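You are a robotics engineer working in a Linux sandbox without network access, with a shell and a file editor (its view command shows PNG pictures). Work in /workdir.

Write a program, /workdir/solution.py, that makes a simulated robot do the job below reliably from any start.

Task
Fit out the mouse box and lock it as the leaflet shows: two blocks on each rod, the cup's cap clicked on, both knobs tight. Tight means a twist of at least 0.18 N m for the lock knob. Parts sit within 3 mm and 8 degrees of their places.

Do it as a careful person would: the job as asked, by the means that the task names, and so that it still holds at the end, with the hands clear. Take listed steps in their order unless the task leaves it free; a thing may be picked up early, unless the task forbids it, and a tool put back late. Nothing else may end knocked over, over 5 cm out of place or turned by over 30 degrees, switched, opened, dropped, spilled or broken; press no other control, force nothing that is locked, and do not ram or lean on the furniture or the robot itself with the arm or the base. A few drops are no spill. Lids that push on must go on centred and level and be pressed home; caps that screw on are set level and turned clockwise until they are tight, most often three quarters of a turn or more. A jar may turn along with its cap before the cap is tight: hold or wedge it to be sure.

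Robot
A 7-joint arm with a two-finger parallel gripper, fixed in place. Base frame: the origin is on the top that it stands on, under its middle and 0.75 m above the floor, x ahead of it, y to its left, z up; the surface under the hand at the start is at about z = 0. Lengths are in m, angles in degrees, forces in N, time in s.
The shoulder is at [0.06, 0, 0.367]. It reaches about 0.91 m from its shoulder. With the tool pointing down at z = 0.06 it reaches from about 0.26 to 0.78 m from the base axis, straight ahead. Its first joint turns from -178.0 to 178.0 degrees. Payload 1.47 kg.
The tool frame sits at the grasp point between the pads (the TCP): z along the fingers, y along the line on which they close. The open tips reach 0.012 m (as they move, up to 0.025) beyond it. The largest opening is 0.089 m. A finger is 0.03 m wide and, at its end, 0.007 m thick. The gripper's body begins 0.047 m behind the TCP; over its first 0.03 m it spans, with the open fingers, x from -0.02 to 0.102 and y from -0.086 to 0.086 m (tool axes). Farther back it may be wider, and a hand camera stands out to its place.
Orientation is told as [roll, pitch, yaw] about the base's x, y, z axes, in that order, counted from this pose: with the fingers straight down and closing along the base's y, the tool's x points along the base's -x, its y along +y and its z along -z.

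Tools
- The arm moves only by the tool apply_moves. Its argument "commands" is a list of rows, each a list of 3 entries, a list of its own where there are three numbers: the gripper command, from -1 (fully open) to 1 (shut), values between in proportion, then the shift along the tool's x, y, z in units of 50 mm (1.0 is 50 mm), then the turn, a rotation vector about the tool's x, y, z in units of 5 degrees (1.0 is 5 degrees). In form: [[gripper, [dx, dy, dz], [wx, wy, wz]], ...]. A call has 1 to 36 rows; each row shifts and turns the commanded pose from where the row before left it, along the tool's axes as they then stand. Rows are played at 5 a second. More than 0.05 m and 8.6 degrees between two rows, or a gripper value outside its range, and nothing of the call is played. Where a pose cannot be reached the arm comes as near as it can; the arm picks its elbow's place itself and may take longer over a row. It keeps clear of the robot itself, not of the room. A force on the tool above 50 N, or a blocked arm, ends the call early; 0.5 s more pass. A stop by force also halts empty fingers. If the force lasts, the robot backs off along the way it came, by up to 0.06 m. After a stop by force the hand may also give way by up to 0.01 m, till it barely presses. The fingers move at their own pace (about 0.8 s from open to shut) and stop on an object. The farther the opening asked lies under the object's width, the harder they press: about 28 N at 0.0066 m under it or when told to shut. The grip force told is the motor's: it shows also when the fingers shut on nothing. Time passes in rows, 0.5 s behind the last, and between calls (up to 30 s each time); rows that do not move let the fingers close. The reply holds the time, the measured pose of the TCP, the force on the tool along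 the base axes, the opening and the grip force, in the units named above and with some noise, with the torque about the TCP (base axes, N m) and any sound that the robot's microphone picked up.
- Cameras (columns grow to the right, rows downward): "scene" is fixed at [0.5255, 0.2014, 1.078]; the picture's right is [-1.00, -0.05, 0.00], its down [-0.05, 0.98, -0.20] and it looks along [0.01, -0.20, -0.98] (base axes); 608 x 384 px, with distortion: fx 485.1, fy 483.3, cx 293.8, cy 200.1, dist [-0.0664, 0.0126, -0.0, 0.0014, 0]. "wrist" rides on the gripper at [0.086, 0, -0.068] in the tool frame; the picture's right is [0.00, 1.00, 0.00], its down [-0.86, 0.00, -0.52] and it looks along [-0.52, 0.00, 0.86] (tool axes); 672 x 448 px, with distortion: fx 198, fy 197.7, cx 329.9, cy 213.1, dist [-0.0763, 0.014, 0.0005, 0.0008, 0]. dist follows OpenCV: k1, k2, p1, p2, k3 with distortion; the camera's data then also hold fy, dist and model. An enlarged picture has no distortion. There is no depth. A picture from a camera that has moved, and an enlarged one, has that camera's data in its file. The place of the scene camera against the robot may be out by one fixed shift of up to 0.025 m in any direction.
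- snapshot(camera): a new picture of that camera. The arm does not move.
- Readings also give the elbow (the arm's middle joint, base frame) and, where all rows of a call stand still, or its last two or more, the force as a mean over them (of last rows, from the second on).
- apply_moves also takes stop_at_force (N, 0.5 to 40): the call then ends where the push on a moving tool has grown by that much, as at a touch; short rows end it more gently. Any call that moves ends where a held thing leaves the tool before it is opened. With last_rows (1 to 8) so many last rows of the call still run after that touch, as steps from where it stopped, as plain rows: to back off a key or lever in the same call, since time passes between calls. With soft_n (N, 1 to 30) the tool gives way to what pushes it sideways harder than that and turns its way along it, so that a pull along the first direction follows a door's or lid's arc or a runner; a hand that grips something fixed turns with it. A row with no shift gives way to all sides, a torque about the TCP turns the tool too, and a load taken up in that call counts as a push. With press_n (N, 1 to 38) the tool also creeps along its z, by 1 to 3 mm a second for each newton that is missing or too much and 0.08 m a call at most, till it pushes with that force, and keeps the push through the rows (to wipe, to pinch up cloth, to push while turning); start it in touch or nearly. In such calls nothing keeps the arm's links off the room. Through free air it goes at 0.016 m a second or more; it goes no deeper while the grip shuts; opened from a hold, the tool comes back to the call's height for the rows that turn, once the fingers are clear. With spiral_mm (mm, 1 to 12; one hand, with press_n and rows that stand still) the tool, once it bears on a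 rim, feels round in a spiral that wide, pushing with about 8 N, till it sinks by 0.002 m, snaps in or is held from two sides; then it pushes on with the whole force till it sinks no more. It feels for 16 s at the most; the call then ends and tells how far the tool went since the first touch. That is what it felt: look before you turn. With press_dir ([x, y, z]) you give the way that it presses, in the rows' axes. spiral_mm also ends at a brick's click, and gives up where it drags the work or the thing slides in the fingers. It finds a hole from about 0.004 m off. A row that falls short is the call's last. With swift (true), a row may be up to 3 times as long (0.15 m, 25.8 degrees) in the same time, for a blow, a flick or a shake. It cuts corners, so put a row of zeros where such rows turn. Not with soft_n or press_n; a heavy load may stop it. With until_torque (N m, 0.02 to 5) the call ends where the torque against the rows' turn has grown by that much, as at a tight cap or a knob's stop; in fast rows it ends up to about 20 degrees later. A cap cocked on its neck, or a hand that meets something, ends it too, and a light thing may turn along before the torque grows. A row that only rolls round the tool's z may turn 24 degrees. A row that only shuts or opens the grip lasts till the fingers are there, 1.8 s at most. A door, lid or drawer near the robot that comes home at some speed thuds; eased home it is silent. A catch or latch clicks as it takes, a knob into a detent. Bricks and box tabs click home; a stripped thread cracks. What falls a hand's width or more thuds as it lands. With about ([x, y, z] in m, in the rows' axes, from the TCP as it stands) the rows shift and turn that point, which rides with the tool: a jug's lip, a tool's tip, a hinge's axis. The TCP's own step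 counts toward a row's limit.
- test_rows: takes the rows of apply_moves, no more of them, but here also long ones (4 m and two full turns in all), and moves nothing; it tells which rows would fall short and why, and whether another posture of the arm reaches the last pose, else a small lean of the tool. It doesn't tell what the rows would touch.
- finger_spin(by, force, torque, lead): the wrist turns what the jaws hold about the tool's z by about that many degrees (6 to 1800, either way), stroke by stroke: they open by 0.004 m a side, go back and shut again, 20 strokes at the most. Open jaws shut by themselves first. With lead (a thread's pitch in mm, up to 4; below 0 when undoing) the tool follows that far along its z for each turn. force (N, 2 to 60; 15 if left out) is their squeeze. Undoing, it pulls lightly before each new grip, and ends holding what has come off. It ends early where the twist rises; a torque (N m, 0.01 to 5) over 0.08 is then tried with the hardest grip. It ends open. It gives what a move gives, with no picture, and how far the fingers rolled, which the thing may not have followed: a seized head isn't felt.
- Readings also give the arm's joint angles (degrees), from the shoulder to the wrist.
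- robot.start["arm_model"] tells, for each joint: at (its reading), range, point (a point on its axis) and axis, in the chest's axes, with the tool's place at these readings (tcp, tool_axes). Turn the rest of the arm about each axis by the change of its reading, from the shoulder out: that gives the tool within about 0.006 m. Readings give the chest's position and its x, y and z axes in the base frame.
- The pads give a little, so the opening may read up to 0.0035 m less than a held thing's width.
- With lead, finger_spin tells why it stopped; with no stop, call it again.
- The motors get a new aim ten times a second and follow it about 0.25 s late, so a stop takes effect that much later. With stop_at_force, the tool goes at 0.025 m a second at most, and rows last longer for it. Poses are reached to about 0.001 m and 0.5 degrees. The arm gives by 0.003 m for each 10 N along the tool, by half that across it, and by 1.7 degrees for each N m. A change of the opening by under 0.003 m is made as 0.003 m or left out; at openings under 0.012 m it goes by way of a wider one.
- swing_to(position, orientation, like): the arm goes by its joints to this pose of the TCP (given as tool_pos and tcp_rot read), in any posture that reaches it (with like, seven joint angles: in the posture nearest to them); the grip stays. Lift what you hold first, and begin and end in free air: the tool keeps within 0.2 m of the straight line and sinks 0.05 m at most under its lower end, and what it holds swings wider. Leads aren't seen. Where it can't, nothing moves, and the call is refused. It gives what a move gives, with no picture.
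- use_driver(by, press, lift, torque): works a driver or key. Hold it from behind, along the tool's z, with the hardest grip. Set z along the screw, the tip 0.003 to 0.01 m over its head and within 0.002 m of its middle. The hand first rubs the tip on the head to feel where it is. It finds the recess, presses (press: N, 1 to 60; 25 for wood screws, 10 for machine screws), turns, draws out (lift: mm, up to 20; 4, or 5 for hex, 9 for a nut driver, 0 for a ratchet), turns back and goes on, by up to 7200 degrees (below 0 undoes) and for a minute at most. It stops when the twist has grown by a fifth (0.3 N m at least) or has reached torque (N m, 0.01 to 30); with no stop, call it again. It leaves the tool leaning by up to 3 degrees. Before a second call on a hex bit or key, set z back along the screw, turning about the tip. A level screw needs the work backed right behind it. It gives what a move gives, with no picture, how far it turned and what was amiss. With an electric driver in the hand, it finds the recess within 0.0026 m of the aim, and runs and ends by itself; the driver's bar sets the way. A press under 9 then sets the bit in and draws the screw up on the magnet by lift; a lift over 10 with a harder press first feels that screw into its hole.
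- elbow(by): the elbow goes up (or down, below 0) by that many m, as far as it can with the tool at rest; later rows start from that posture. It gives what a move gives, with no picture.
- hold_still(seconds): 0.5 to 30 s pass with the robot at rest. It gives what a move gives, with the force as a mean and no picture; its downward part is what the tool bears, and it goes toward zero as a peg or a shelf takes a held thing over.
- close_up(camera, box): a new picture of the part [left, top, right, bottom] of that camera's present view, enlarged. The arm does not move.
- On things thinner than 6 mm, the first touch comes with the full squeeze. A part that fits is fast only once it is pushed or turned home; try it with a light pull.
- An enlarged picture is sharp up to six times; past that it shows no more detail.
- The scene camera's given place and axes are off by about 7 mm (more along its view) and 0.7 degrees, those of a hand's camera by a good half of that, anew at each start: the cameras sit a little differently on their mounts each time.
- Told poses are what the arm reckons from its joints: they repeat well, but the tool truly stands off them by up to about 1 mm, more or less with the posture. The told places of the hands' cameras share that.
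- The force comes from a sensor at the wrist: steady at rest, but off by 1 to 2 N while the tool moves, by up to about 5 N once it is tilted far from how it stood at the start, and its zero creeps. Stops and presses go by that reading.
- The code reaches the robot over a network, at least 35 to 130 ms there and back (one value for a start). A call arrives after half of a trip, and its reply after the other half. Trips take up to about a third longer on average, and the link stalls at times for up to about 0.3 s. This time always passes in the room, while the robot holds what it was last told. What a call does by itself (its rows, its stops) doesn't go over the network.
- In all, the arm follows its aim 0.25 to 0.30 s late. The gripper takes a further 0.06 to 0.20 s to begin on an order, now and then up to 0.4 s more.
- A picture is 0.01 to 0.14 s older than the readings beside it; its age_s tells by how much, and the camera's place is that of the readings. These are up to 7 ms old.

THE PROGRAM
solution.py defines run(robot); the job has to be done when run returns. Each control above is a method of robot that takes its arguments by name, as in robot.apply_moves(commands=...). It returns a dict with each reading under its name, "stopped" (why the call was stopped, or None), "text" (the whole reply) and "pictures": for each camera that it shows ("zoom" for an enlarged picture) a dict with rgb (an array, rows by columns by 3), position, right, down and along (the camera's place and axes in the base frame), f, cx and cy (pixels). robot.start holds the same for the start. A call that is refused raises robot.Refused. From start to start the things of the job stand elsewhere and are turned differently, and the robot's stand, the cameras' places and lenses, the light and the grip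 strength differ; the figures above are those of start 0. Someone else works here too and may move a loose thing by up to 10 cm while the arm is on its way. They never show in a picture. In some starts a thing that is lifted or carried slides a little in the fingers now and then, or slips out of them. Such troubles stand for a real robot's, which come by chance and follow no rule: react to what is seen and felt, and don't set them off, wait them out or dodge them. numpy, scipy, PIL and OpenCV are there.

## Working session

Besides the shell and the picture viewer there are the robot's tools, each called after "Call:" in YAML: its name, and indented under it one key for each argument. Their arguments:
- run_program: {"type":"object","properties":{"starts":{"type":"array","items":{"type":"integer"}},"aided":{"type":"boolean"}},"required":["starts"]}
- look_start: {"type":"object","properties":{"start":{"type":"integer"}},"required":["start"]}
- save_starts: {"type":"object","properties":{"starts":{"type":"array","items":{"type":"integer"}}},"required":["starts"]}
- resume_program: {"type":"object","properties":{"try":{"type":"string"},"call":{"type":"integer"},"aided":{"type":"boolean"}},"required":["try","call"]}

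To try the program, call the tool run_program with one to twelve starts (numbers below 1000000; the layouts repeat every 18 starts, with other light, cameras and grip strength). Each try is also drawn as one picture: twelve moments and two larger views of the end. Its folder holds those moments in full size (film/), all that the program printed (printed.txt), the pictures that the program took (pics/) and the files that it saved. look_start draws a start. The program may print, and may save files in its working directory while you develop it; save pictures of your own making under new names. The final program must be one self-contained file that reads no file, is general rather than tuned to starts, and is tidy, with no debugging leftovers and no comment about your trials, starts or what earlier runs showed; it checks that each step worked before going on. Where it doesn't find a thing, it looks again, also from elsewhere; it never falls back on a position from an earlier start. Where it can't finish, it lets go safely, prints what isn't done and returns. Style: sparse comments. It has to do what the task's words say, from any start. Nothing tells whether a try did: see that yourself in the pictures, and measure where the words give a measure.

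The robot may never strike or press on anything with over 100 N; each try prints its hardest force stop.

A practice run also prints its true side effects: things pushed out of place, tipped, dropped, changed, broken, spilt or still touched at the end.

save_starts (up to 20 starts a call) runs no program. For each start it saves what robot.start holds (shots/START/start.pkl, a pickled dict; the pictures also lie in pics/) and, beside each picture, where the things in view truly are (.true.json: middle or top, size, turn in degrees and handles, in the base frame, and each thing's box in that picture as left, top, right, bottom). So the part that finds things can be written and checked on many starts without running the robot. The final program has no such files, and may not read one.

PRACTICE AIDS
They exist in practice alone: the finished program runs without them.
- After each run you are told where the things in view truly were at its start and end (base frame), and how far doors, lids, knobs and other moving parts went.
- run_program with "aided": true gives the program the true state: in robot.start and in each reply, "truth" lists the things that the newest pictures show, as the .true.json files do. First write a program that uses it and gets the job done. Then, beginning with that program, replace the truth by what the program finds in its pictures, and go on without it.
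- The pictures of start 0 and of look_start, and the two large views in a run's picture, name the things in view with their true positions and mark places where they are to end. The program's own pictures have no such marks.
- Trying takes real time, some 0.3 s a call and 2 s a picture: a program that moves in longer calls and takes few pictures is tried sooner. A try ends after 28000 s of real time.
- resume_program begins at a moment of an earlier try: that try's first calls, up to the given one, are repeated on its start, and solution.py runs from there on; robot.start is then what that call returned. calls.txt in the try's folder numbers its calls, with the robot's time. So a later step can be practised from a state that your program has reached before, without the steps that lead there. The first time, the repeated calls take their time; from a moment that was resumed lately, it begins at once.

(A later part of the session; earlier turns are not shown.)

```bash
cd /workdir && cat dev/src/35_search*
```

```text
# ---------------------------------------------------------------- searching for parts

def batches(count):
    return np.array_split(np.arange(count), count // 6000 + 1)


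def shows_vents(cap, view, relief):
    """Whether the cap's face that is turned to the camera has the ring of eight dots."""
    ring = apply(cap.pose, circle(0, 0, np.sign(cap.axis @ (view.eye - cap.at)) * CAP.size[2] / 2, 0.01)[:, :3])
    seen = np.flatnonzero(view.sees(ring, relief))
    grey = sample(view.channel('grey'), view.project(ring))[seen]
    return len(seen) > 15 and abs(np.mean((grey - grey.mean()) * np.exp(16j * np.pi * seen / len(ring)))) > 0.035


def unsteadiness(body, relief):
    """0 for a pose that can last; more for one that floats, would topple or is sunk in something."""
    cloud = body.cloud
    heights = relief.under(cloud)
    sunk = max(0, (np.minimum(heights, BOARD_TOP) - cloud[:, 2]).max())
    touching = cloud[relief.under(cloud, 3) > cloud[:, 2] + sunk - 0.003]
    if not len(touching):
        return 1
    overhang = -cv2.pointPolygonTest(cv2.convexHull(np.float32(touching[:, :2] / MM)), tuple(body.at[:2] / MM), True)
    excess = max(0, overhang - 1.5) + max(0, sunk / MM - 2)
    return (0.12 if body.kind is ROD else 0.03) * excess + max(0, (heights > cloud[:, 2] + 0.002).mean() - 0.3)


class Search:
    """Scores many poses of one kind of part near a point against some views, leaving out what is known."""

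    def __init__(self, kind, views, relief, known, centre, radius):
        self.kind, self.views, self.relief, self.centre, self.radius = kind, views, relief, centre, radius
        known = [body for body in known if body.kind is kind or not kind.colour and body.kind not in (LID, ROD_HOLDER)]
        self.free = [view.clear * (1 - view.cover(known)) for view in views]
        self.depths = [free * view.depths(relief) for view, free in zip(views, self.free)]
        self.masks = [free * cv2.GaussianBlur(view.cue(kind, centre), (0, 0), 1.5)
                      for view, free in zip(views, self.free) if kind is not ROD_HOLDER]
        self.random = np.random.default_rng(0)

    def votes(self, R, at, blur):
        """For each pose, how well its edges and its colour agree with what is in sight."""
        kind, sums = self.kind, np.zeros((2, 2, len(at)))
        sketch, weights = kind.sketch[:, :6].astype(np.float32), kind.sketch[:, 6] / (kind.sketch[:, 6] > 0).sum()
        waist = sum(kind.pinches[0].patch[1:]) / 2
        for i, view in enumerate(self.views):
            grain = np.dstack([view.blurred_grain(blur, self.centre), self.depths[i]])
            colour = np.dstack([self.masks[i], self.depths[i]]) if self.masks else None
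            for some in batches(len(at)):
                centres, frames = apply(inverse(view.pose), at[some]), view.pose[:3, :3].T @ R[some]
                if kind.round:
                    axes = frames[..., 2] * -np.sign(dot(frames[..., 2], centres))[:, None]
                    centres = centres + (frames[..., 2] - axes) * waist
                    near = unit(across(-centres, axes))
                    frames = np.stack([np.cross(near, axes), near, axes], -1)
                centres, frames = centres.astype(np.float32)[..., None], frames.astype(np.float32)

                def project(points):
                    v = frames @ points.T.astype(np.float32) + centres
                    depth = np.maximum(v[:, 2], 0.01)
                    return (v[:, :2] / depth[:, None] * view.f).transpose(0, 2, 1) + view.centre.astype(np.float32), depth

                pixels, depth = project(sketch[:, :3])
                values = sample(grain, pixels)
                seen = values[..., 2] > depth - 0.004
                votes = agreement(values, project(sketch[:, :3] + MM * sketch[:, 3:])[0] - pixels) * seen
                sums[0][:, some] += np.where(weights > 0, votes, votes.clip(0)) @ weights, seen @ weights.clip(0)
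                if self.masks:
                    pixels, depth = project(kind.core)
                    values = sample(colour, pixels)
                    seen = values[..., 1] > depth - 0.004
                    sums[1][:, some] += (values[..., 0] * seen).mean(1), seen.mean(1)
        return sums[:, 0] / np.maximum(sums[:, 1], 0.3 + 0.25 * len(self.views))

    def score(self, R, at, blur):
        return [1, 0.6] @ self.votes(R, at, blur)

    def merit(self, body):
        return self.score(body.pose[None, :3, :3], body.at[None], 0.6 * MM)[0]

    def quality(self, body, flat):
        """Fits a body to its edges; the share that match, less what speaks against it."""
        share = fit(body, self.views, self.relief, *(((2, 2, 0.1), (0.05, 0.05, 2)) if flat else (2, 4)), (2, 1, 0.6))
        edges, colour = self.votes(body.pose[None, :3, :3], body.at[None], 0.6 * MM)[:, 0]
        if self.masks and (self.kind is not ROD or body.tilt > 30):
            share *= min(1, colour / 0.6)
        if self.kind is ROD:
            share *= np.clip(edges / 0.3, 0, 1)
        if self.kind is CAP and any(shows_vents(body, view, self.relief) for view in self.views) != (body.tilt < 90):
            share -= 0.15
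        return share - 0.05 * (not flat) - unsteadiness(body, self.relief)

    def flat(self, tilts=(0,)):
        """Poses that rest flat at some tilts; for a coloured part, only near its colour."""
        kind = self.kind
        spots = disc(*self.centre[:2], 0, self.radius, (2 if kind.round else 8 if kind is LID else 3) * MM)
        spots[:, 2] = np.maximum(self.relief.under(spots), BOARD_TOP * (self.relief.under(spots, 8) > 0))
        spots = spots[(spots[:, 1] > BOARD[2] - 0.015) & (spots[:, 2] < 0.095)]
        coloured = np.full(len(spots), not self.masks)
        for view, mask in zip(self.views, self.masks):
            blobs = cv2.morphologyEx((mask > 0.5).astype(np.uint8), cv2.MORPH_OPEN, None)
            distance = sample(cv2.distanceTransform(1 - blobs, cv2.DIST_L2, 3), view.project(spots + kind.size.min() / 2 * UP))
            coloured |= distance < {LID: 0.05, ROD: 0.002}.get(kind, 0.012) * view.scale(self.centre)
        poses = []
        for tilt in tilts:
            endwise = kind.round and tilt != 90
            headings = [0] if endwise else range(0, 180 if kind.round or kind.either_way_up else 360, 10 if kind.round else 6)
            at = spots[coloured | (kind is ROD and endwise)]
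            for R in turn(np.outer(headings, UP)) @ turn(tilt * EX):
                poses.append((np.tile(R, (len(at), 1, 1)), at - (kind.hull @ R[2]).min() * UP))
        return map(np.concatenate, zip(*poses))

    def askew(self, seats, count=60000):
        """Poses of all sorts that lean on something or stick in a seat."""
        kind, random, poses = self.kind, self.random, []
        cloud = kind.cloud
        probes = np.vstack([cloud[random.integers(len(cloud), size=30)], kind.hull[::len(kind.hull) // 16 + 1]]) * 0.93
        for i, view in enumerate(self.views):
            pixels = grid(*map(np.arange, view.rgb.shape[:2]))[:, ::-1]
            weights = cv2.distanceTransform(np.uint8((self.masks or self.free)[i] > 0.5), cv2.DIST_L2, 3).ravel()
            weights = weights.clip(0, 0.01 * view.scale(self.centre)) ** 2.0
            weights *= apart(view.on_level(pixels, self.centre[2]), self.centre) < self.radius + 0.01
            for _ in batches(count // len(self.views) * weights.any()) if weights.any() else ():
                through = pixels[random.choice(len(pixels), 6000, p=weights / weights.sum(dtype=float))]
                tilts = np.degrees(np.arccos(random.uniform(0.4 if kind is LID else -1, 1, 6000)))
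                spins = np.where(random.random(6000) < 0.5, random.choice([0, 90, 180, 270], 6000), random.uniform(0, 360, 6000))
                R = Rotation.from_euler('zxz', np.c_[spins, tilts, random.uniform(0, 360, 6000)], degrees=True).as_matrix()
                middle, z = R @ kind.core.mean(0), random.uniform(0.01, 0.09, (6000, 1))
                for _ in range(2):
                    at = view.on_level(through, z) - middle
                    at[:, 2] += self.relief.shortfall(probes @ R.transpose(0, 2, 1) + at[:, None], 5 * (kind is LID))
                    z = (at + middle)[:, 2:].clip(0, 0.13)
                poses.append((R, at))
        for seat in seats:
            R = turn(random.normal(0, (12, 12, 3), (6000, 3)) * random.random((6000, 1)) * 2) @ seat.pose[:3, :3]
            foot = seat.at + (random.uniform(0, seat.entry, (6000, 1)) - kind.size[2] / 2) * UP
            poses.append((R, foot + R[..., 2] * kind.size[2] / 2 + random.normal(0, 2 * MM, (6000, 3))))
        return map(np.concatenate, zip(*poses)) if poses else ((), ())

    def anyhow(self, seats=()):
        """The best matches, however the part may lie."""
        found = self.best(*self.flat(self.kind.rests), True, 4) + self.best(*self.askew(seats), False, 5)
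        for _, body in sorted(found, key=lambda lead: -lead[0])[:3 * (self.kind in LOOKALIKES)]:
            other = Body(self.kind, body.pose @ LOOKALIKES[self.kind])
            found.append((self.quality(other, abs((body.tilt + 1) % 90 - 1) < 0.5), other))
        return sorted(found, key=lambda lead: -lead[0])

    def best(self, R, at, flat, count):
        """Refines the likeliest poses that lie apart; returns their qualities and bodies, the best first."""
        if not len(at):
            return []
        kind, found = self.kind, []
        coarse, lever = (1.2 if kind.round else 6 if kind is LID else 3) * MM, kind.size.max() / 2
        order = np.argsort(-self.score(R, at, coarse))[:3000]
        cells = np.round(np.c_[at[order] / (5 * coarse), R[order, :, 2] * 3])
        order = order[np.sort(np.unique(cells, axis=0, return_index=True)[1])[:30 if flat else 120]]
        R, at, each = R[order], at[order], np.arange(len(order))
        for size in coarse * np.array([2, 2, 1.5, 1.5, 1, 1, 0.6, 0.4]):
            noise = self.random.normal(0, size, (2, len(at), 40, 3)) * np.linspace(0, 1, 40)[:, None]
            turns = turn(np.degrees(noise[0] / lever).reshape(-1, 3) * (UP if flat else 1.5)).reshape(-1, 40, 3, 3) @ R[:, None]
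            places = at[:, None] + noise[1] * [1, 1, not flat]
            scores = self.score(turns.reshape(-1, 3, 3), places.reshape(-1, 3), size / 2).reshape(-1, 40)
            R, at, scores = (values[each, scores.argmax(1)] for values in (turns, places, scores))
        while len(found) < count and scores.max() > (0.3 if kind.colour else 0.06):
            body = Body(kind, rigid(R[scores.argmax()], at[scores.argmax()]))
            scores[(np.linalg.norm(at - body.at, axis=1) < 0.012) & (R[..., 2] @ body.pose[:3, 2] > 0.95)] = -1
            if kind is LID:  # its long edges match even where it is far out along them
                shifts = np.outer(np.arange(-0.06, 0.06, 0.002), body.pose[:3, 0])
                body.pose = moved(body.pose, shifts[likeness(body, self.views, self.relief, shifts, 2 * MM).argmax()])
            found.append((self.quality(body, flat), body))
        return sorted(found, key=lambda lead: -lead[0])
```

```bash
cd /workdir && cat dev/src/40_arm* dev/src/50_plan*
```

```text
# ---------------------------------------------------------------- the arm

class Arm:
    """The robot's controls in the bench frame. Every move starts from the measured pose."""

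    def __init__(self, robot):
        self.robot, self.reading = robot, robot.start
        self.base, self.mount = np.eye(4), np.eye(4)
        self.opening = FULL_GAP
        self.lens = robot.start['pictures']['wrist']
        self.camera = inverse(self.tool) @ View(self.lens, self.base).pose
        model = robot.start['arm_model']
        _, shoulder, _, elbow, _, wrist, _ = np.array(model['point'])
        z, hand = np.array(model['axis'][6]), model['tcp'] - wrist
        self.shoulder = shoulder + robot.start['chest position']
        self.upper_arm, self.forearm = np.linalg.norm([elbow - shoulder, wrist - elbow], axis=1)
        self.hand_length, self.hand_offset = abs(hand @ z), np.linalg.norm(across(hand, z))

    @property
    def tool(self):
        R = Rotation.from_euler('xyz', self.reading['tcp_rot'], degrees=True).as_matrix() @ TOOL_DOWN
        return self.base @ rigid(R, self.reading['tool_pos'])

    @property
    def gap(self):
        return self.reading['finger_gap']

    @property
    def flipped(self):
        """Whether the wrist has turned over, which takes the arm out of the postures that are planned with."""
        return abs(self.reading['joint angles'][4]) > 95

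    def posture(self, at, z):
        """With the elbow up: the tool's x with the last joint at zero, the wrist's reach, twist and bend, and the elbow."""
        shoulder, flange = apply(self.base, self.shoulder), at - self.hand_length * z
        side = unit(np.cross(UP, flange - shoulder))
        hinge = side
        for _ in range(3):
            wrist = flange - self.hand_offset * unit(np.cross(z, hinge))
            reach, direction = np.linalg.norm(wrist - shoulder, axis=-1, keepdims=True), unit(wrist - shoulder)
            along = (self.upper_arm ** 2 - self.forearm ** 2 + reach ** 2) / (2 * reach)
            elbow = shoulder + along * direction + unit(np.cross(direction, side)) * np.sqrt((self.upper_arm ** 2 - along ** 2).clip(0))
            hinge = np.cross(unit(wrist - elbow), z)
            hinge = unit(hinge * np.sign(dot(hinge, side) + 0.1)[..., None] + 0.15 * side)
        bend = 90 - angle(np.cross(side, wrist - elbow), z)
        return unit(np.cross(z, hinge)), reach[..., 0], angle(hinge, side), bend, elbow

    def rolled(self, at, z, roll):
        """The tool's orientation for a direction of the fingers and an angle of the last joint."""
        outward, roll = self.posture(at, z)[0], np.radians(roll)
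        x = outward * np.cos(roll) + np.cross(z, outward) * np.sin(roll)
        return np.stack([x, np.cross(z, x), z], -1)

    def roll(self, at, R):
        outward = self.posture(at, R[..., 2])[0]
        return np.degrees(np.arctan2(-dot(outward, R[..., 1]), dot(outward, R[..., 0])))

    def strain(self, at, R):
        """How awkward poses are for the arm; infinite where they are out of its range."""
        roll, (_, reach, twist, bend, _) = self.roll(at, R), self.posture(at, R[..., 2])
        slack = self.upper_arm + self.forearm - reach
        cost = ((0.21 - reach).clip(0) / 0.04) ** 2 + ((0.06 - slack).clip(0) / 0.025) ** 2
        cost += ((twist - np.clip((reach - 0.18) * 250, 0, 45)).clip(0) / 25) ** 2 + ((22 - bend).clip(0) / 12) ** 2
        cost += ((abs(roll) - 120).clip(0) / 25) ** 2 + (roll / 400) ** 2 + abs(roll - self.reading['joint angles'][6]) / 1500
        return np.where((reach > 0.14) & (slack > 0.008) & (abs(roll) < 160), cost, np.inf)

    def route(self, start, goal, relief, points, clearance, floor, step):
        """Poses from start to goal that keep some points of the tool above the relief and the last joint in range."""
        pivot = apply(self.base, self.shoulder) * [1, 1, 0]
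        ends = np.array([start, goal])
        at, z = ends[:, :3, 3] - pivot, ends[:, :3, 2]
        rolls = self.roll(ends[:, :3, 3], ends[:, :3, :3])
        if np.allclose(start, self.tool):
            rolls[0] += 360 * round((self.reading['joint angles'][6] - rolls[0]) / 360)
        bearings = np.unwrap(np.arctan2(at[:, 1], at[:, 0]))
        count = int(max(apart(*at) / 0.008, abs(rolls[1] - rolls[0]) / 4, angle(*z) / 3)) + 2
        t = np.linspace(0, 1, count)[:, None]

        def between(a, b):
            return a + (b - a) * t

        bearing = between(*bearings)
        at = pivot + np.c_[between(*apart(at, 0)) * np.c_[np.cos(bearing), np.sin(bearing)], between(*at[:, 2])]
        R = self.rolled(at, unit(between(*z)), between(*rolls))
        swept = points @ R.transpose(0, 2, 1) + at[:, None]
        heights = at[:, 2] + np.maximum(relief.shortfall(swept, 10) + clearance, floor - swept[..., 2].min(1)).clip(0)
        heights = np.minimum(np.maximum.accumulate(heights), np.maximum.accumulate(heights[::-1])[::-1])
        at[:, 2] = (heights - 0.012 * abs(np.arange(count) - np.arange(count)[:, None])).max(1)
        corners = [start, *map(rigid, R, at), goal]
        fine = [pose for a, b in zip(corners, corners[1:]) for pose in line(a, b, step / 4, 2)]
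        poses = [start]
        for pose, following in zip(fine, fine[1:]):
            jump = inverse(poses[-1]) @ following
            if np.linalg.norm(jump[:3, 3]) > step or np.linalg.norm(turn_vector(jump[:3, :3])) > 8:
                poses.append(pose)
        return poses[1:] + [goal]

    def rows(self, poses, start):
        command = float(np.clip(1 - 2 * self.opening / FULL_GAP, -1, 1))
        steps = [inverse(a) @ b for a, b in zip([start, *poses], poses)]
        return [[command, (step[:3, 3] / 0.05).tolist(), (turn_vector(step[:3, :3]) / 5).tolist()] for step in steps]

    def reaches(self, poses):
        poses = [poses[i] for i in np.unique(np.linspace(0, len(poses) - 1, 36).astype(int))]
        try:
            return 'would fall short' not in self.robot.test_rows(commands=self.rows(poses, self.tool))
        except self.robot.Refused:
            return False

    def follow(self, poses, **options):
        """Plays the poses; returns why the arm stopped, if it did."""
        rows = self.rows(poses, self.tool)
        for i in range(0, len(rows), 36):
            self.reading = self.robot.apply_moves(commands=rows[i:i + 36], **options)
            if self.reading['stopped']:
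                return self.reading['stopped']
        return None

    def shift(self, by, step=0.02, **options):
        return self.follow(line(self.tool, moved(self.tool, by), step), **options)

    def settle(self, goal, step=0.02):
        """Goes straight to a pose nearby and trims the error that is left."""
        for _ in range(3):
            stopped = self.follow(line(self.tool, goal, step))
            error = inverse(goal) @ self.tool
            if stopped or (np.linalg.norm(error[:3, 3]) < 0.35 * MM and np.linalg.norm(turn_vector(error[:3, :3])) < 0.25):
                return stopped
        return None

    def grip(self, opening):
        self.opening = opening
        self.follow([self.tool])

    def raise_elbow(self):
        tool = self.tool
        sag = self.posture(tool[:3, 3], tool[:3, 2])[-1][2] - apply(self.base, self.reading['elbow'])[2]
        if sag > 0.03:
            self.reading = self.robot.elbow(by=float(sag))

    def unwind(self):
        """Lifts the hand and brings the arm into a plain posture, with the fingers down."""
        self.shift(max(0.0, 0.25 - self.tool[2, 3]) * UP, 0.03)
        at = np.array(self.reading['tool_pos']) * [1, 1, 0]
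        bearing = float(np.degrees(np.arctan2(at[1], at[0])))
        try:
            self.reading = self.robot.swing_to(position=(unit(at) * 0.45 + 0.32 * UP).tolist(), orientation=[0, 0, bearing + 180],
                                               like=[bearing, 0, 0, 115, 0, 65, 0])
        except self.robot.Refused:
            self.raise_elbow()

    def look(self, point=None, half=None, held=None):
        """A view from the hand: all of it, or enlarged to reach so far from a point."""
        height, width = self.lens['rgb'].shape[:2]
        box = np.array([0, 0, width, height])
        if point is not None:
            v = apply(inverse(self.tool @ self.camera @ self.mount), point)
            depth = max(v[2], 0.03)
            slope = (v[:2] / depth).clip(-1.6, 1.6)
            bend = np.polyval([self.lens['dist'][1], self.lens['dist'][0], 1], slope @ slope)
            size = np.clip(half * self.lens['f'] / depth * np.sqrt(1 + slope @ slope), height / 12, height / 2) * np.array([width / height, 1])
            centre = np.clip(slope * bend * self.lens['f'] + [self.lens['cx'], self.lens['cy']], size, box[2:] - size)
            box = np.r_[centre - size, centre + size]
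        picture = self.robot.close_up(camera='wrist', box=[int(round(edge)) for edge in box])['pictures']['zoom']
        return View(picture, self.base, self.mount, self.tool, self.gap, held)


# ---------------------------------------------------------------- choosing a grip

@dataclass(eq=False)
class Grip:
    """hand is the tool's pose in the part's frame; way numbers its orientation."""
    hand: np.ndarray
    width: float
    cost: float
    way: int


@dataclass
class Stand:
    """The hand at a part: what it costs, the tool's pose and the fingers' opening."""
    cost: float
    tool: np.ndarray = None
    opening: float = None


def pad_inset(x, back):
    """How far inside a pad's edge a point lies, by its distance from the middle and behind the tip."""
    side, tip = 0.015 - abs(x), np.minimum(back, 0.036 - back)
    corner = 0.004 - np.hypot((0.004 - side).clip(0), (0.004 - back).clip(0))
    return np.where((side < 0.004) & (back < 0.004), corner, np.minimum(side, tip))


@functools.cache
def grips_of(kind):
    """All fair grips on a kind of part, and their orientations."""
    grips, ways = [], []
    for pinch in kind.pinches:
        half, low, high = pinch.patch
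        large = min(2 * half, high - low) > 0.015
        patch = grid(span(-half, half, (3 if half > 0.01 else 1) * MM), [0], span(low, high, (3 if large else 1) * MM))
        tip = tip_reach(pinch.width)
        for pitch in pinch.pitches:
            R = turn(pitch * EY) @ TOOL_DOWN
            x, _, z = (patch @ R).T
            first, step = np.ceil((x.max() + 0.012) / 0.002), 4 if half > 0.02 else 1
            offsets = grid(0.002 * step * np.arange(-(first // step), first // step + 1) + round(x.mean(), 3),
                           z.min() + np.arange(2, min(np.ptp(z) / MM + 12, 36), 2 if large else 1) * MM)
            sideways, back = x - offsets[:, :1], offsets[:, 1:] - z
            inset = pad_inset(sideways, back)
            on = inset > 0.3 * MM
            length = np.hypot(*(np.where(on, v, -1).max(1) - np.where(on, v, 1).min(1) for v in (sideways, back)))
            middle = (sideways * on).sum(1) / np.maximum(on.sum(1), 1)
            costs = (0.4 * abs(back.max(1) - pinch.bite) / pinch.bite + 3 * (1 - length / 0.007).clip(0)
                     + 3 * (1 - inset.max(1) / 0.005).clip(0) + 30 * abs(middle) + 30 * abs(offsets[:, 0]))
            places = np.c_[offsets[:, 0], np.zeros(len(offsets)), offsets[:, 1] - tip] @ R.T
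            lowest = places[:, 2] + tip * R[2, 2] - 0.015 * abs(R[2, 0])
            fair = (on.sum(1) > 2) & (inset.max(1) > 1.2 * MM) & (lowest > pinch.lowest)
            grips += [Grip(rigid(pinch.frame) @ rigid(R, at), pinch.width, cost, len(ways)) for at, cost in zip(places[fair], costs[fair])]
            ways.append(pinch.frame @ R)
    return grips, np.array(ways)


@functools.cache
def swept_points(width, opening):
    """The open hand with the closed fingertips: a few points at the tips, and all."""
    closed = hand_points(width)
    tips = closed[closed[:, 2] > tip_reach(width) - 0.005]
    return tips[::3], np.vstack([tips, hand_points(opening)])


def way_out(tool):
    """The steepest direction in which a part passes between the open fingers."""
    return unit(across(UP, tool[..., :3, 1]))


def crowding(tools, points, relief):
    """How tight it is for the hand at each pose; infinite where it does not fit."""
    swept = carried(points, tools)
    if abs(tools[:, 2, 1]).max() > 0.1:
        swept = np.hstack([swept, swept[:, ::3] + 0.02 * way_out(tools)[:, None]])
    room = -relief.shortfall(swept, 1)
    cost = np.where(room > 0.3 * MM, 0.6 * (1 - room / (2.5 * MM)).clip(0), np.inf)
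    fits = np.isfinite(cost)
    for margin, penalty in ((2, 1.0), (4, 0.6), (7, 0.2)):
        cost[fits] += penalty * (relief.shortfall(swept[fits], margin) > -0.3 * MM)
    return cost


class Approach:
    """The hand's ways of standing at one pose of a part."""

    def __init__(self, arm, kind, pose, relief, ways, any_heading=False):
        headings = turn(np.outer(range(0, 360, 15 if any_heading else 360), UP))
        turns = (headings[:, None] @ pose[:3, :3] @ kind.symmetries).reshape(-1, 3, 3)
        self.poses, self.relief = np.array([rigid(R, pose[:3, 3]) for R in turns]), relief
        R = turns @ ways[:, None]
        lean, skew = angle(R[..., 2], -UP), abs(90 - angle(R[..., 1], UP))
        costs = (lean / 32) ** 2 + (skew / 15) ** 2 + arm.strain(pose[:3, 3] - 0.025 * R[..., 2], R)
        self.costs = np.where((lean < 68) & (skew < 50), costs, np.inf)
        self.least = self.costs.min(1)
        self.eye, self.known = arm.camera[:, 3], {}

    def stand(self, grip):
        if grip not in self.known:
            self.known[grip] = self.find_stand(grip)
        return self.known[grip]

    def find_stand(self, grip):
        costs, best = self.costs[grip.way], Stand(np.inf)
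        order = np.argsort(costs)[:min(48, np.isfinite(costs).sum())]
        tools, costs = self.poses[order] @ grip.hand, costs[order]
        for slack, penalty in ((0.012, 0), (0.0055, 1)):
            opening = float(np.clip(grip.width + slack, 0.0125, FULL_GAP))
            tips, points = swept_points(grip.width, opening)
            left = np.flatnonzero(costs + penalty < best.cost)
            for some in (tips, points[::9]):
                left = left[np.isfinite(crowding(tools[left], some, self.relief))] if len(left) else left
            for group in np.array_split(left, len(left) // 6 + 1):
                if len(group) and costs[group[0]] + penalty < best.cost:
                    total = costs[group] + penalty + crowding(tools[group], points, self.relief)
                    total += 0.5 * self.relief.hides(self.poses[order[group], :3, 3], tools[group, :3] @ self.eye)
                    if total.min() < best.cost:
                        best = Stand(total.min(), tools[group[total.argmin()]], opening)
        return best

    def rule_out(self, tool, ways):
        """Drops the orientations near one that the arm cannot take."""
        R = self.poses[:, :3, :3] @ ways[:, None]
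        self.costs[(R * tool[:3, :3]).sum((-1, -2)) > 1 + 2 * np.cos(np.radians(16))] = np.inf
        self.least, self.known = self.costs.min(1), {}


def best_grip(grips, start, goal, limit):
    """The cheapest grip under a limit that suits both ends of a carry: its cost, and the grip or None."""
    bounds = np.array([grip.cost + start.least[grip.way] + goal.least[grip.way] for grip in grips])
    best = None
    for i in np.argsort(bounds):
        if bounds[i] > limit - 0.05:
            break
        cost = grips[i].cost + start.stand(grips[i]).cost
        if cost + goal.least[grips[i].way] < limit and cost + goal.stand(grips[i]).cost < limit:
            limit, best = cost + goal.stand(grips[i]).cost, grips[i]
    return limit, best



def fingertip_poses(arm, part, relief):
    """The best poses of the closed hand on top of a part, and their costs."""
    hand = hand_points(0)
    turns = Rotation.from_euler('yxz', grid([-20, 0, 20], [-20, 0, 20], range(0, 360, 15)), degrees=True).as_matrix() @ TOOL_DOWN
    offsets = disc(0, 0, 0, 0.0188, 0.0063)
    tools = np.array([rigid(R, part.at + offset - tip_reach(0) * R[:, 2]) for R in turns for offset in offsets])
    alone = Relief.level(-1).plus([part.cloud])
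    tools[:, 2, 3] += alone.shortfall(carried(hand[:150], tools))
    costs = np.tile(apart(offsets, 0), len(turns)) / 0.008 + angle(tools[:, :3, 2], -UP) / 15
    costs += arm.strain(tools[:, :3, 3], tools[:, :3, :3]) + crowding(tools, hand[::9], relief)
    order = np.argsort(costs)[:min(100, np.isfinite(costs).sum())]
    return tools[order], costs[order]


def plan_drags(arm, part, relief):
    """Ways to slide a part under the fingertips to where it can be gripped, the best first: the tool's pose on it, and the change."""
    kind, (grips, ways), (tools, costs) = part.kind, grips_of(part.kind), fingertip_poses(arm, part, relief)
    unhindered = Approach(arm, kind, part.pose, Relief.level(part.hull[:, 2].min()), ways)
    grips = [best_grip([grip for grip in grips if grip.width == width], unhindered, unhindered, 20)[1]
             for width in {pinch.width for pinch in kind.pinches}]
    grips, cloud, drags = [grip for grip in grips if grip], part.cloud[::len(part.cloud) // 600], []

    def jammed(points):
        return (relief.under(points) > points[:, 2] + 0.002).mean()

    spins = (0, 1.5, -1.5, 5, -5, 12, -12) if kind in (ROD, BAFFLE) else (0,)
    for heading, spin in itertools.product(range(0, 360, 20), spins) if len(tools) else ():
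        total = costs
        for count in range(16):
            change = moved(rigid(at=part.at), count * 0.004 * turn(heading * UP) @ EX, turn(count * spin * UP)) @ rigid(at=-part.at)
            points, left = apply(change, cloud), np.isfinite(total)
            total = total.copy()
            total[left] = np.maximum(total[left], costs[left] + crowding(change @ tools[left], hand_points(0)[::3], relief))
            if jammed(points) > jammed(cloud) + 0.005 or np.isinf(total).all() or abs(count * spin) > 75:
                break
            if count % 3 == 0 < count:
                there = Approach(arm, kind, change @ part.pose, relief, ways)
                clutter = sum(relief.under(points, margin).mean() for margin in (6, 15, 28))
                cost = best_grip(grips, there, there, 16)[0] + 150 * clutter + 0.5 * total.min() + 0.1 * count
                drags.append((cost, tools[total.argmin()], change))
    return [drag[1:] for drag in sorted(drags, key=lambda drag: drag[0])]
```

```bash
cd /workdir && sed -n 1,330p dev/src/60_job.py
```

```text
# ---------------------------------------------------------------- the job

TILES = np.array([(x, y, 0.01) for x, ys in zip((0.29, 0.1, -0.1, -0.29), itertools.cycle([(-0.03, 0.14), (0.14, -0.03)])) for y in ys])
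SIGHT = turn(-16 * EY) @ UP  # the line of sight, in the tool frame, that the open fingers leave most room around
HOVER = 0.022
DEAREST = 28  # the highest cost of a carry
FOUND = 0.47  # the least quality of a part that is found again
TIGHT = 0.25  # N m
UPRIGHT, SIDEWAYS, UPSIDE_DOWN = (3, 0, 0), (11, 90, 90), (16, 180, 180)  # a detour's cost, the tilt when let go and when at rest
LAYINGS = {BAFFLE: [SIDEWAYS], ROD: [SIDEWAYS], BLOCK: [UPRIGHT, (4.5, 35, 0), SIDEWAYS], LID: [UPRIGHT],
           **{kind: [UPRIGHT, (4.5, tipped, 0), SIDEWAYS, UPSIDE_DOWN] for kind, tipped in ((CUP, 28), (CAP, 50), (KNOB, 15))}}


@dataclass
class Plan:
    cost: float
    part: Body
    grip: Grip
    seat: Seat
    start: Approach
    goal: Approach

    @property
    def pick(self):
        return self.start.stand(self.grip)


def overlap(a, b):
    return apart(a.at, b.at) < 0.3 * (min(a.kind.size[:2]) + min(b.kind.size[:2])) + 0.003 and abs(a.at[2] - b.at[2]) < 0.01


def resting_in(body, kind):
    """A body of another kind on the same foot: a holder's part, or a part's holder."""
    return Body(kind, moved(body.pose, (kind.size[2] - body.kind.size[2]) / 2 * UP))


class Job:
    def __init__(self, robot):
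        self.robot, self.arm = robot, Arm(robot)
        self.box, self.bare = Body(BOX, np.eye(4)), None
        self.parts, self.fixtures = [], []
        self.held, self.in_hand, self.width = None, None, 0.0
        self.driven, self.checked = set(), False

    # ---- what is known

    def seats(self):
        return [replace(seat, pose=self.box.pose @ seat.pose) for seat in leaflet()]

    def sitter(self, seat):
        return next((part for part in self.parts if part is not self.held and seat.holds(part)), None)

    def loose(self, kind):
        seats = self.seats()
        return [part for part in self.parts if part.kind is kind and not any(seat.holds(part) for seat in seats)]

    def on_box(self, body):
        x, y, z = apply(inverse(self.box.pose), body.at)
        return abs(x) < 0.13 and abs(y) < 0.07 and z > 0.028

    def anchor(self, body):
        """What a body moves with: the box, or the bench."""
        return self.box if self.on_box(body) else Body(BOX, np.eye(4))

    def relief(self, *without):
        bodies = [self.box, *self.fixtures, *self.parts]
        return self.bare.plus([body.cloud for body in bodies if body not in without and body is not self.held])

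    def holders(self, kind):
        """Seats in the empty holders for a kind of part."""
        others = [part for part in self.parts if part is not self.held]
        return [Seat(kind, resting_in(body, kind).pose, body.kind.size[2], body.kind) for body in self.fixtures
                if body.kind is HOLDERS.get(kind) and all(apart(part.at, body.at) > 0.015 for part in others)]

    def free_spot(self, relief):
        """The roomiest place on the board that the arm reaches with ease."""
        spots = slab(*(BOARD + np.array([1, -1, 1, -1]) * 0.035), BOARD_TOP, 0.01)
        room = cv2.distanceTransform((relief.heights < BOARD_TOP + MM).astype(np.uint8), cv2.DIST_L2, 5).ravel()[relief.cells(spots)] * MM
        radius = apart(spots, self.arm.base[:3, 3])
        return spots[np.argmax(room.clip(0, 0.08) - 0.5 * (abs(radius - 0.5) - 0.13).clip(0) - 0.02 * apart(spots, self.box.at))]

    # ---- moving and looking

    def route(self, goal, start=None, in_hand=None):
        """The way to a pose: high with an empty hand, low and slow with a load."""
        start = self.arm.tool if start is None else start
        if in_hand is None:
            return self.arm.route(start, goal, self.relief(), hand_points(FULL_GAP)[::4], 0.025, 0.075, 0.04)
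        cloud = in_hand.cloud
        points = np.vstack([hand_points(0.04)[::4], in_hand.hull, cloud[::len(cloud) // 400]])
        return self.arm.route(start, goal, self.relief(), points, 0.016, 0.025, 0.02)

    def go(self, goal):
        for last in (self.held, True):
            stopped = self.arm.follow(self.route(goal, in_hand=self.in_hand))
            self.check_hold()
            error = inverse(goal) @ self.arm.tool
            there = not stopped and np.linalg.norm(error[:3, 3]) < 0.005 and np.linalg.norm(turn_vector(error[:3, :3])) < 3
            if there and (last or not self.arm.flipped):
                return self.arm.raise_elbow()
            if last:
                raise Trouble(f'the arm fell short: {stopped}')
            self.arm.unwind()

    def view(self, point, distance, half, direction=-UP):
        """Takes the empty hand to where the camera sees a point from about a direction, and looks."""
        arm, relief = self.arm, self.relief()
        if arm.flipped:
            arm.unwind()
        angles = grid(span(-40, 40, 8), span(-24, 24, 8), range(0, 360, 15))
        R = Rotation.from_euler('yxz', angles, degrees=True).as_matrix() @ TOOL_DOWN
        at = point - R @ (distance * SIGHT + arm.camera[:3, 3])
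        costs = (angle(R @ SIGHT, direction) / 10) ** 2 + (angle(R[..., 2], -UP) / 40) ** 2 + (angles[:, 1] / 20) ** 2 + arm.strain(at, R)
        arm.opening = FULL_GAP
        for _ in range(8):
            i = costs.argmin()
            goal = rigid(R[i], at[i])
            goal = moved(goal, max(0, relief.shortfall(apply(goal, hand_points(FULL_GAP)), 10) + 0.012) * UP)
            if arm.reaches(self.route(goal)):
                self.go(goal)
                return arm.look(point, half)
            costs[(R * R[i]).sum((1, 2)) > 2.8] = np.inf
        raise Trouble('no viewpoint is in reach')

    def stand_over(self, point, gap, without):
        """The best upright pose with the fingertips at a point."""
        tools = np.array([rigid(turn(yaw * UP) @ TOOL_DOWN, point + tip_reach(gap) * UP) for yaw in range(0, 360, 10)])
        costs = self.arm.strain(tools[:, :3, 3], tools[:, :3, :3]) + crowding(tools, hand_points(gap), self.relief(*without)).clip(0, 5)
        return tools[costs.argmin()]

    # ---- finding things

    def find_box(self):
        arm = self.arm
        level = Relief.level(0)
        arm.shift(max(0.0, 0.36 - arm.tool[2, 3]) * UP, 0.04)
        height, width = self.robot.start['pictures']['scene']['rgb'].shape[:2]
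        guess = spot_box(View(self.robot.close_up(camera='scene', box=[0, 0, width, height])['pictures']['zoom'], arm.base))
        targets = ([] if guess is None else [guess[:3, 3]]) + [turn(bearing * UP) @ EX * 0.55 for bearing in (0, 35, -35, 70, -70)]
        for target in targets:
            arm.base = np.eye(4)
            at = unit(target) * np.clip(apart(target, 0) - 0.09, 0.35, 0.6) + 0.35 * UP
            arm.follow(arm.route(arm.tool, rigid(arm.rolled(at, -UP, 0), at), level, hand_points(FULL_GAP)[::20], 0, 0.32, 0.04))
            arm.raise_elbow()
            rough = spot_box(arm.look())
            if rough is not None and self.survey_box(rough):
                return
        raise Trouble('the box was not found')

    def survey_box(self, rough):
        """Looks at the box from all round, which also calibrates the camera, and lays the bench frame under it."""
        arm, views = self.arm, []
        arm.base, arm.mount[:], self.box.pose = inverse(rough), np.eye(4), np.eye(4)
        self.bare = Relief.bare(arm.base)
        for roll, lean in ((0, 0), (90, 0), (90, 30), (0, 30), (-90, 30), (-90, 0)):
            at = (0.175 if lean else 0.16) * UP
            self.go(rigid(arm.rolled(at, -UP, roll) @ turn(lean * EY), at))
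            views.append(arm.look(0.07 * UP, 0.095 if roll else 0.13))
        if calibrate(self.box, views, self.bare, arm.mount) < 0.6:
            return False
        bench = rigid(turn(turn_vector(self.box.pose[:3, :3]) * UP), self.box.at)
        arm.base, self.box.pose = inverse(bench) @ arm.base, inverse(bench) @ self.box.pose
        self.bare = Relief.bare(arm.base)
        self.fixtures = [Body(STUD, self.box.pose @ rigid(at=(s * STUD_X, 0, STUD_TOP - STUD.size[2] / 2))) for s in (1, -1)]
        return True

    def track_box(self, view):
        """Measures the box in a view, which cancels the arm's own error there; what is on the box moves with it."""
        box, relief = Body(BOX, self.box.pose), self.relief()
        quality = fit(box, [view], relief, (1.5, 1.5, 0.7), (0.1, 0.1, 0.3), (2, 1, 0.6))
        if quality < 0.55:
            box.pose = self.box.pose
            slide_to_edges(box, [view], relief, (12, 12, 0), 1.5, (-3, 0, 3))
            quality = fit(box, [view], relief, (1.5, 1.5, 0.7), (0.1, 0.1, 1), (2, 1, 0.6))
        if quality < 0.55:
            box.pose = self.box.pose
            quality = home_in(box, [self.arm.look(held=self.held)], self.bare, (110, 110, 0), range(-30, 31, 3))
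        if quality >= 0.55:
            change = box.pose @ inverse(self.box.pose)
            for body in [body for body in self.parts + self.fixtures if self.on_box(body) and body is not self.held] + [self.box]:
                body.pose = change @ body.pose

    def survey(self):
        """Finds the parts that stand on the board, and the holders."""
        views = [self.view(centre, 0.3, 0.14) for centre in TILES]
        for kind, count in ((LID, 1), (BAFFLE, 2), (BLOCK, 4), (CAP, 1), (KNOB, 2), (CUP, 1), (ROD_HOLDER, 2)):
            leads, doubts, relief = [], [], self.relief()

            def free(at):
                alone = relief.under(at, int(0.4 * min(kind.size[:2]) / MM) + 5 * (not kind.colour)) < BOARD_TOP + MM
                return alone & (bool(kind.colour) | (relief.under(at) > 0))

            for centre, view in zip(TILES, views):
                search = Search(kind, [view], relief, self.parts + self.fixtures, centre, 0.15)
                R, at = search.flat()
                found = search.best(R[free(at)], at[free(at)], True, count + 1)
                leads += [(quality + search.merit(body), quality, body) for quality, body in found if quality > 0.3 and free(body.at)]
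            for _, quality, body in sorted(leads, key=lambda lead: -lead[0]):
                if count and len(doubts) < 6 and not any(overlap(body, other) for other in self.parts + self.fixtures + doubts):
                    if kind.colour and kind is not BAFFLE and quality > kind.sure + 0.1 or self.verify(body):
                        self.note(resting_in(body, ROD) if kind is ROD_HOLDER else body)
                        count -= 1
                    else:
                        doubts.append(body)

    def verify(self, body):
        """Takes a close, slanting look at something that seemed to be there."""
        half = body.kind.size.max() / 2 + 0.03
        view = self.view(body.top, max(0.18, 2 * half), half, self.sight_lines(body)[0])
        if body.kind is ROD_HOLDER:
            return self.refit(body, view, 3) > 0.4 and self.refit(resting_in(body, ROD), view, 0) > 0.5
        return self.refit(body, view, 15 if body.kind is BAFFLE else 3) > body.kind.sure

    def slant(self, point, heading, lean):
        """A line of sight that leans from the vertical; at heading 0 it runs toward the robot."""
        toward_base = np.degrees(np.arctan2(*(self.arm.base[1::-1, 3] - point[1::-1])))
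        return turn((toward_base + heading) * UP) @ turn(-lean * EY) @ -UP

    def sight_lines(self, body):
        """Two good directions to see a standing body from."""
        if body.kind is not BAFFLE:
            return self.slant(body.at, 0, 15), self.slant(body.at, 120, 15)
        normal = body.pose[:3, 1] * np.sign(body.pose[:3, 1] @ (self.box.at + 0.1 * EY - body.at))
        return -UP - 0.45 * normal, 0.45 * normal - UP

    def note(self, part):
        """Keeps a part in mind, and the holder that it must be standing in."""
        self.parts.append(part)
        if part.kind in HOLDERS and part.tilt < 3 and part.at[2] < 0.035 and all(apart(part.at, body.at) > 0.015 for body in self.fixtures):
            self.fixtures.append(resting_in(part, HOLDERS[part.kind]))

    def ground(self, point):
        """Where a small part would lie under a point."""
        return np.r_[point[:2], min(self.relief().under(point, 5), FLOOR) + 0.01]

    def inspect(self, kind, point, radius, top):
        """Looks for a part near a point from three more sides; returns it, or None."""
        half = radius + kind.size.max() / 2
        views = [self.view(point, max(0.19, 2 * half), half, self.slant(point, heading, 24)) for heading in (-60, 180, 60)]
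        seats = [seat for seat in self.seats() + self.holders(kind)
                 if seat.kind is kind and apart(seat.at, point) < half and not self.sitter(seat)]
        found = Search(kind, [top, *views], self.relief(), self.parts + self.fixtures, point, radius).anyhow(seats)
        return found[0][1] if found and found[0][0] > FOUND else None

    def hunt(self, kind, near):
        """Looks for a part that is not where it was: close by first, then in the box, all over the board and around it."""
        places = [(apply(self.box.pose, side * 0.055 * EX), 0.09, 0.085) for side in (1, -1)] + [(tile, 0.14, 0) for tile in TILES]
        places.sort(key=lambda place: apart(place[0], near))
        tried = []
        for centre, radius, closely in [(near, 0.14, 0.06), *places, *[(tile * 1.4, 0.25, 0) for tile in TILES[[0, 1, -2, -1]]]]:
            centre = self.ground(centre)
            top = self.view(centre, np.clip(2.1 * radius, 0.2, 0.36), radius + 0.01)
            found = Search(kind, [top], self.relief(), self.parts + self.fixtures, centre, radius).anyhow()
            leads = [(body.at, 0.045) for quality, body in found[:3] if quality > 0.3]
            for point, reach in leads + [(centre, closely)] * bool(closely):
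                if point is centre or all(apart(point, other) > 0.02 for other in tried):
                    tried.append(point)
                    body = self.inspect(kind, self.ground(point) if point[2] < 0.06 else point, reach, top)
                    if body is not None:
                        return self.note(body)
        raise Missing(f'the {kind.name} was not found')

    def refit(self, part, view, reach):
        """Corrects a resting part's pose from a view; returns how well it matches."""
        relief = self.relief(part)
        slide_to_edges(part, [view], relief, (reach, reach, 0), 1.2, (-3, 0, 3) if not part.kind.round else (0,))
        sway = {ROD: 1.0, BAFFLE: 0.2}.get(part.kind, 0.1)
        return fit(part, [view], relief, *(((3, 3, 0.5), (sway, sway, 2)) if part.tilt < 3 else ((1, 1, 0.3), 1)))

    # ---- planning a carry

    def plan(self, part, seat):
        """The cheapest carry to the seat, or else to a place where the part can be gripped anew."""
        relief, (grips, ways) = self.relief(part), grips_of(part.kind)
        start = Approach(self.arm, part.kind, part.pose, relief, ways)
        best = Plan(DEAREST, part, None, None, start, None)
        for detour, stop in [(0, seat), *self.stops(part, relief)]:
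            if detour < best.cost:
                goal = Approach(self.arm, part.kind, stop.pose, relief, ways, stop.any_heading)
                cost, grip = best_grip(grips, start, goal, best.cost - detour)
                if grip:
                    best = Plan(cost + detour, part, grip, stop, start, goal)
        return best

    def stops(self, part, relief):
        """Other ways for a part to rest off the box, each with the cost of the detour. Set down tipped, it falls upright."""
        kind, spot = part.kind, self.free_spot(relief)
        stops = [(3, holder) for holder in self.holders(kind) if apart(holder.at, part.at) > 0.02 or part.tilt > 10]
        for detour, tilt, settled in LAYINGS[kind]:
            if part is self.held or apart(spot, part.at) > 0.05 or abs(settled - part.tilt) > 20:
                R = turn(tilt * EX)
                stops.append((detour, Seat(kind, rigid(R, spot - (kind.hull @ R[2]).min() * UP), any_heading=tilt > 0 or not kind.round)))
        return stops

    def reachable(self, plan):
        """Has the arm test a plan, and changes the plan till it passes."""
        grips, ways = grips_of(plan.part.kind)
        for _ in range(8):
            if plan.grip is None:
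                break
            pick, place = plan.pick.tool, plan.goal.stand(plan.grip).tool
            there = self.route(pick)
            if self.arm.reaches(there + self.route(place, pick, Body(plan.part.kind, inverse(plan.grip.hand)))):
                return plan
            if self.arm.reaches(there):
                plan.goal.rule_out(place, ways)
            else:
                plan.start.rule_out(pick, ways)
            plan.grip = best_grip(grips, plan.start, plan.goal, DEAREST)[1]
        self.drag(plan.part)
        self.lose(plan.part, 'could not be gripped where it lay')

    def drag(self, part):
        """Slides a part that is hemmed in to a better place, under the closed fingertips."""
        arm = self.arm
        for tool, change in plan_drags(arm, part, self.relief(part))[:12]:
            above = moved(tool, 0.06 * UP)
            if arm.reaches(self.route(above) + [tool] + line(tool, change @ tool, 0.02)):
                arm.opening = 0
                self.go(above)
                arm.settle(moved(tool, 0.012 * UP))
                arm.shift(-0.024 * UP, 0.002, stop_at_force=3)
                arm.follow(line(arm.tool, change @ arm.tool, 0.003, 4), press_n=4, press_dir=(-arm.tool[2, :3]).tolist())
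                arm.shift(0.07 * UP)
                part.pose = change @ part.pose
                return

    # ---- handling
```

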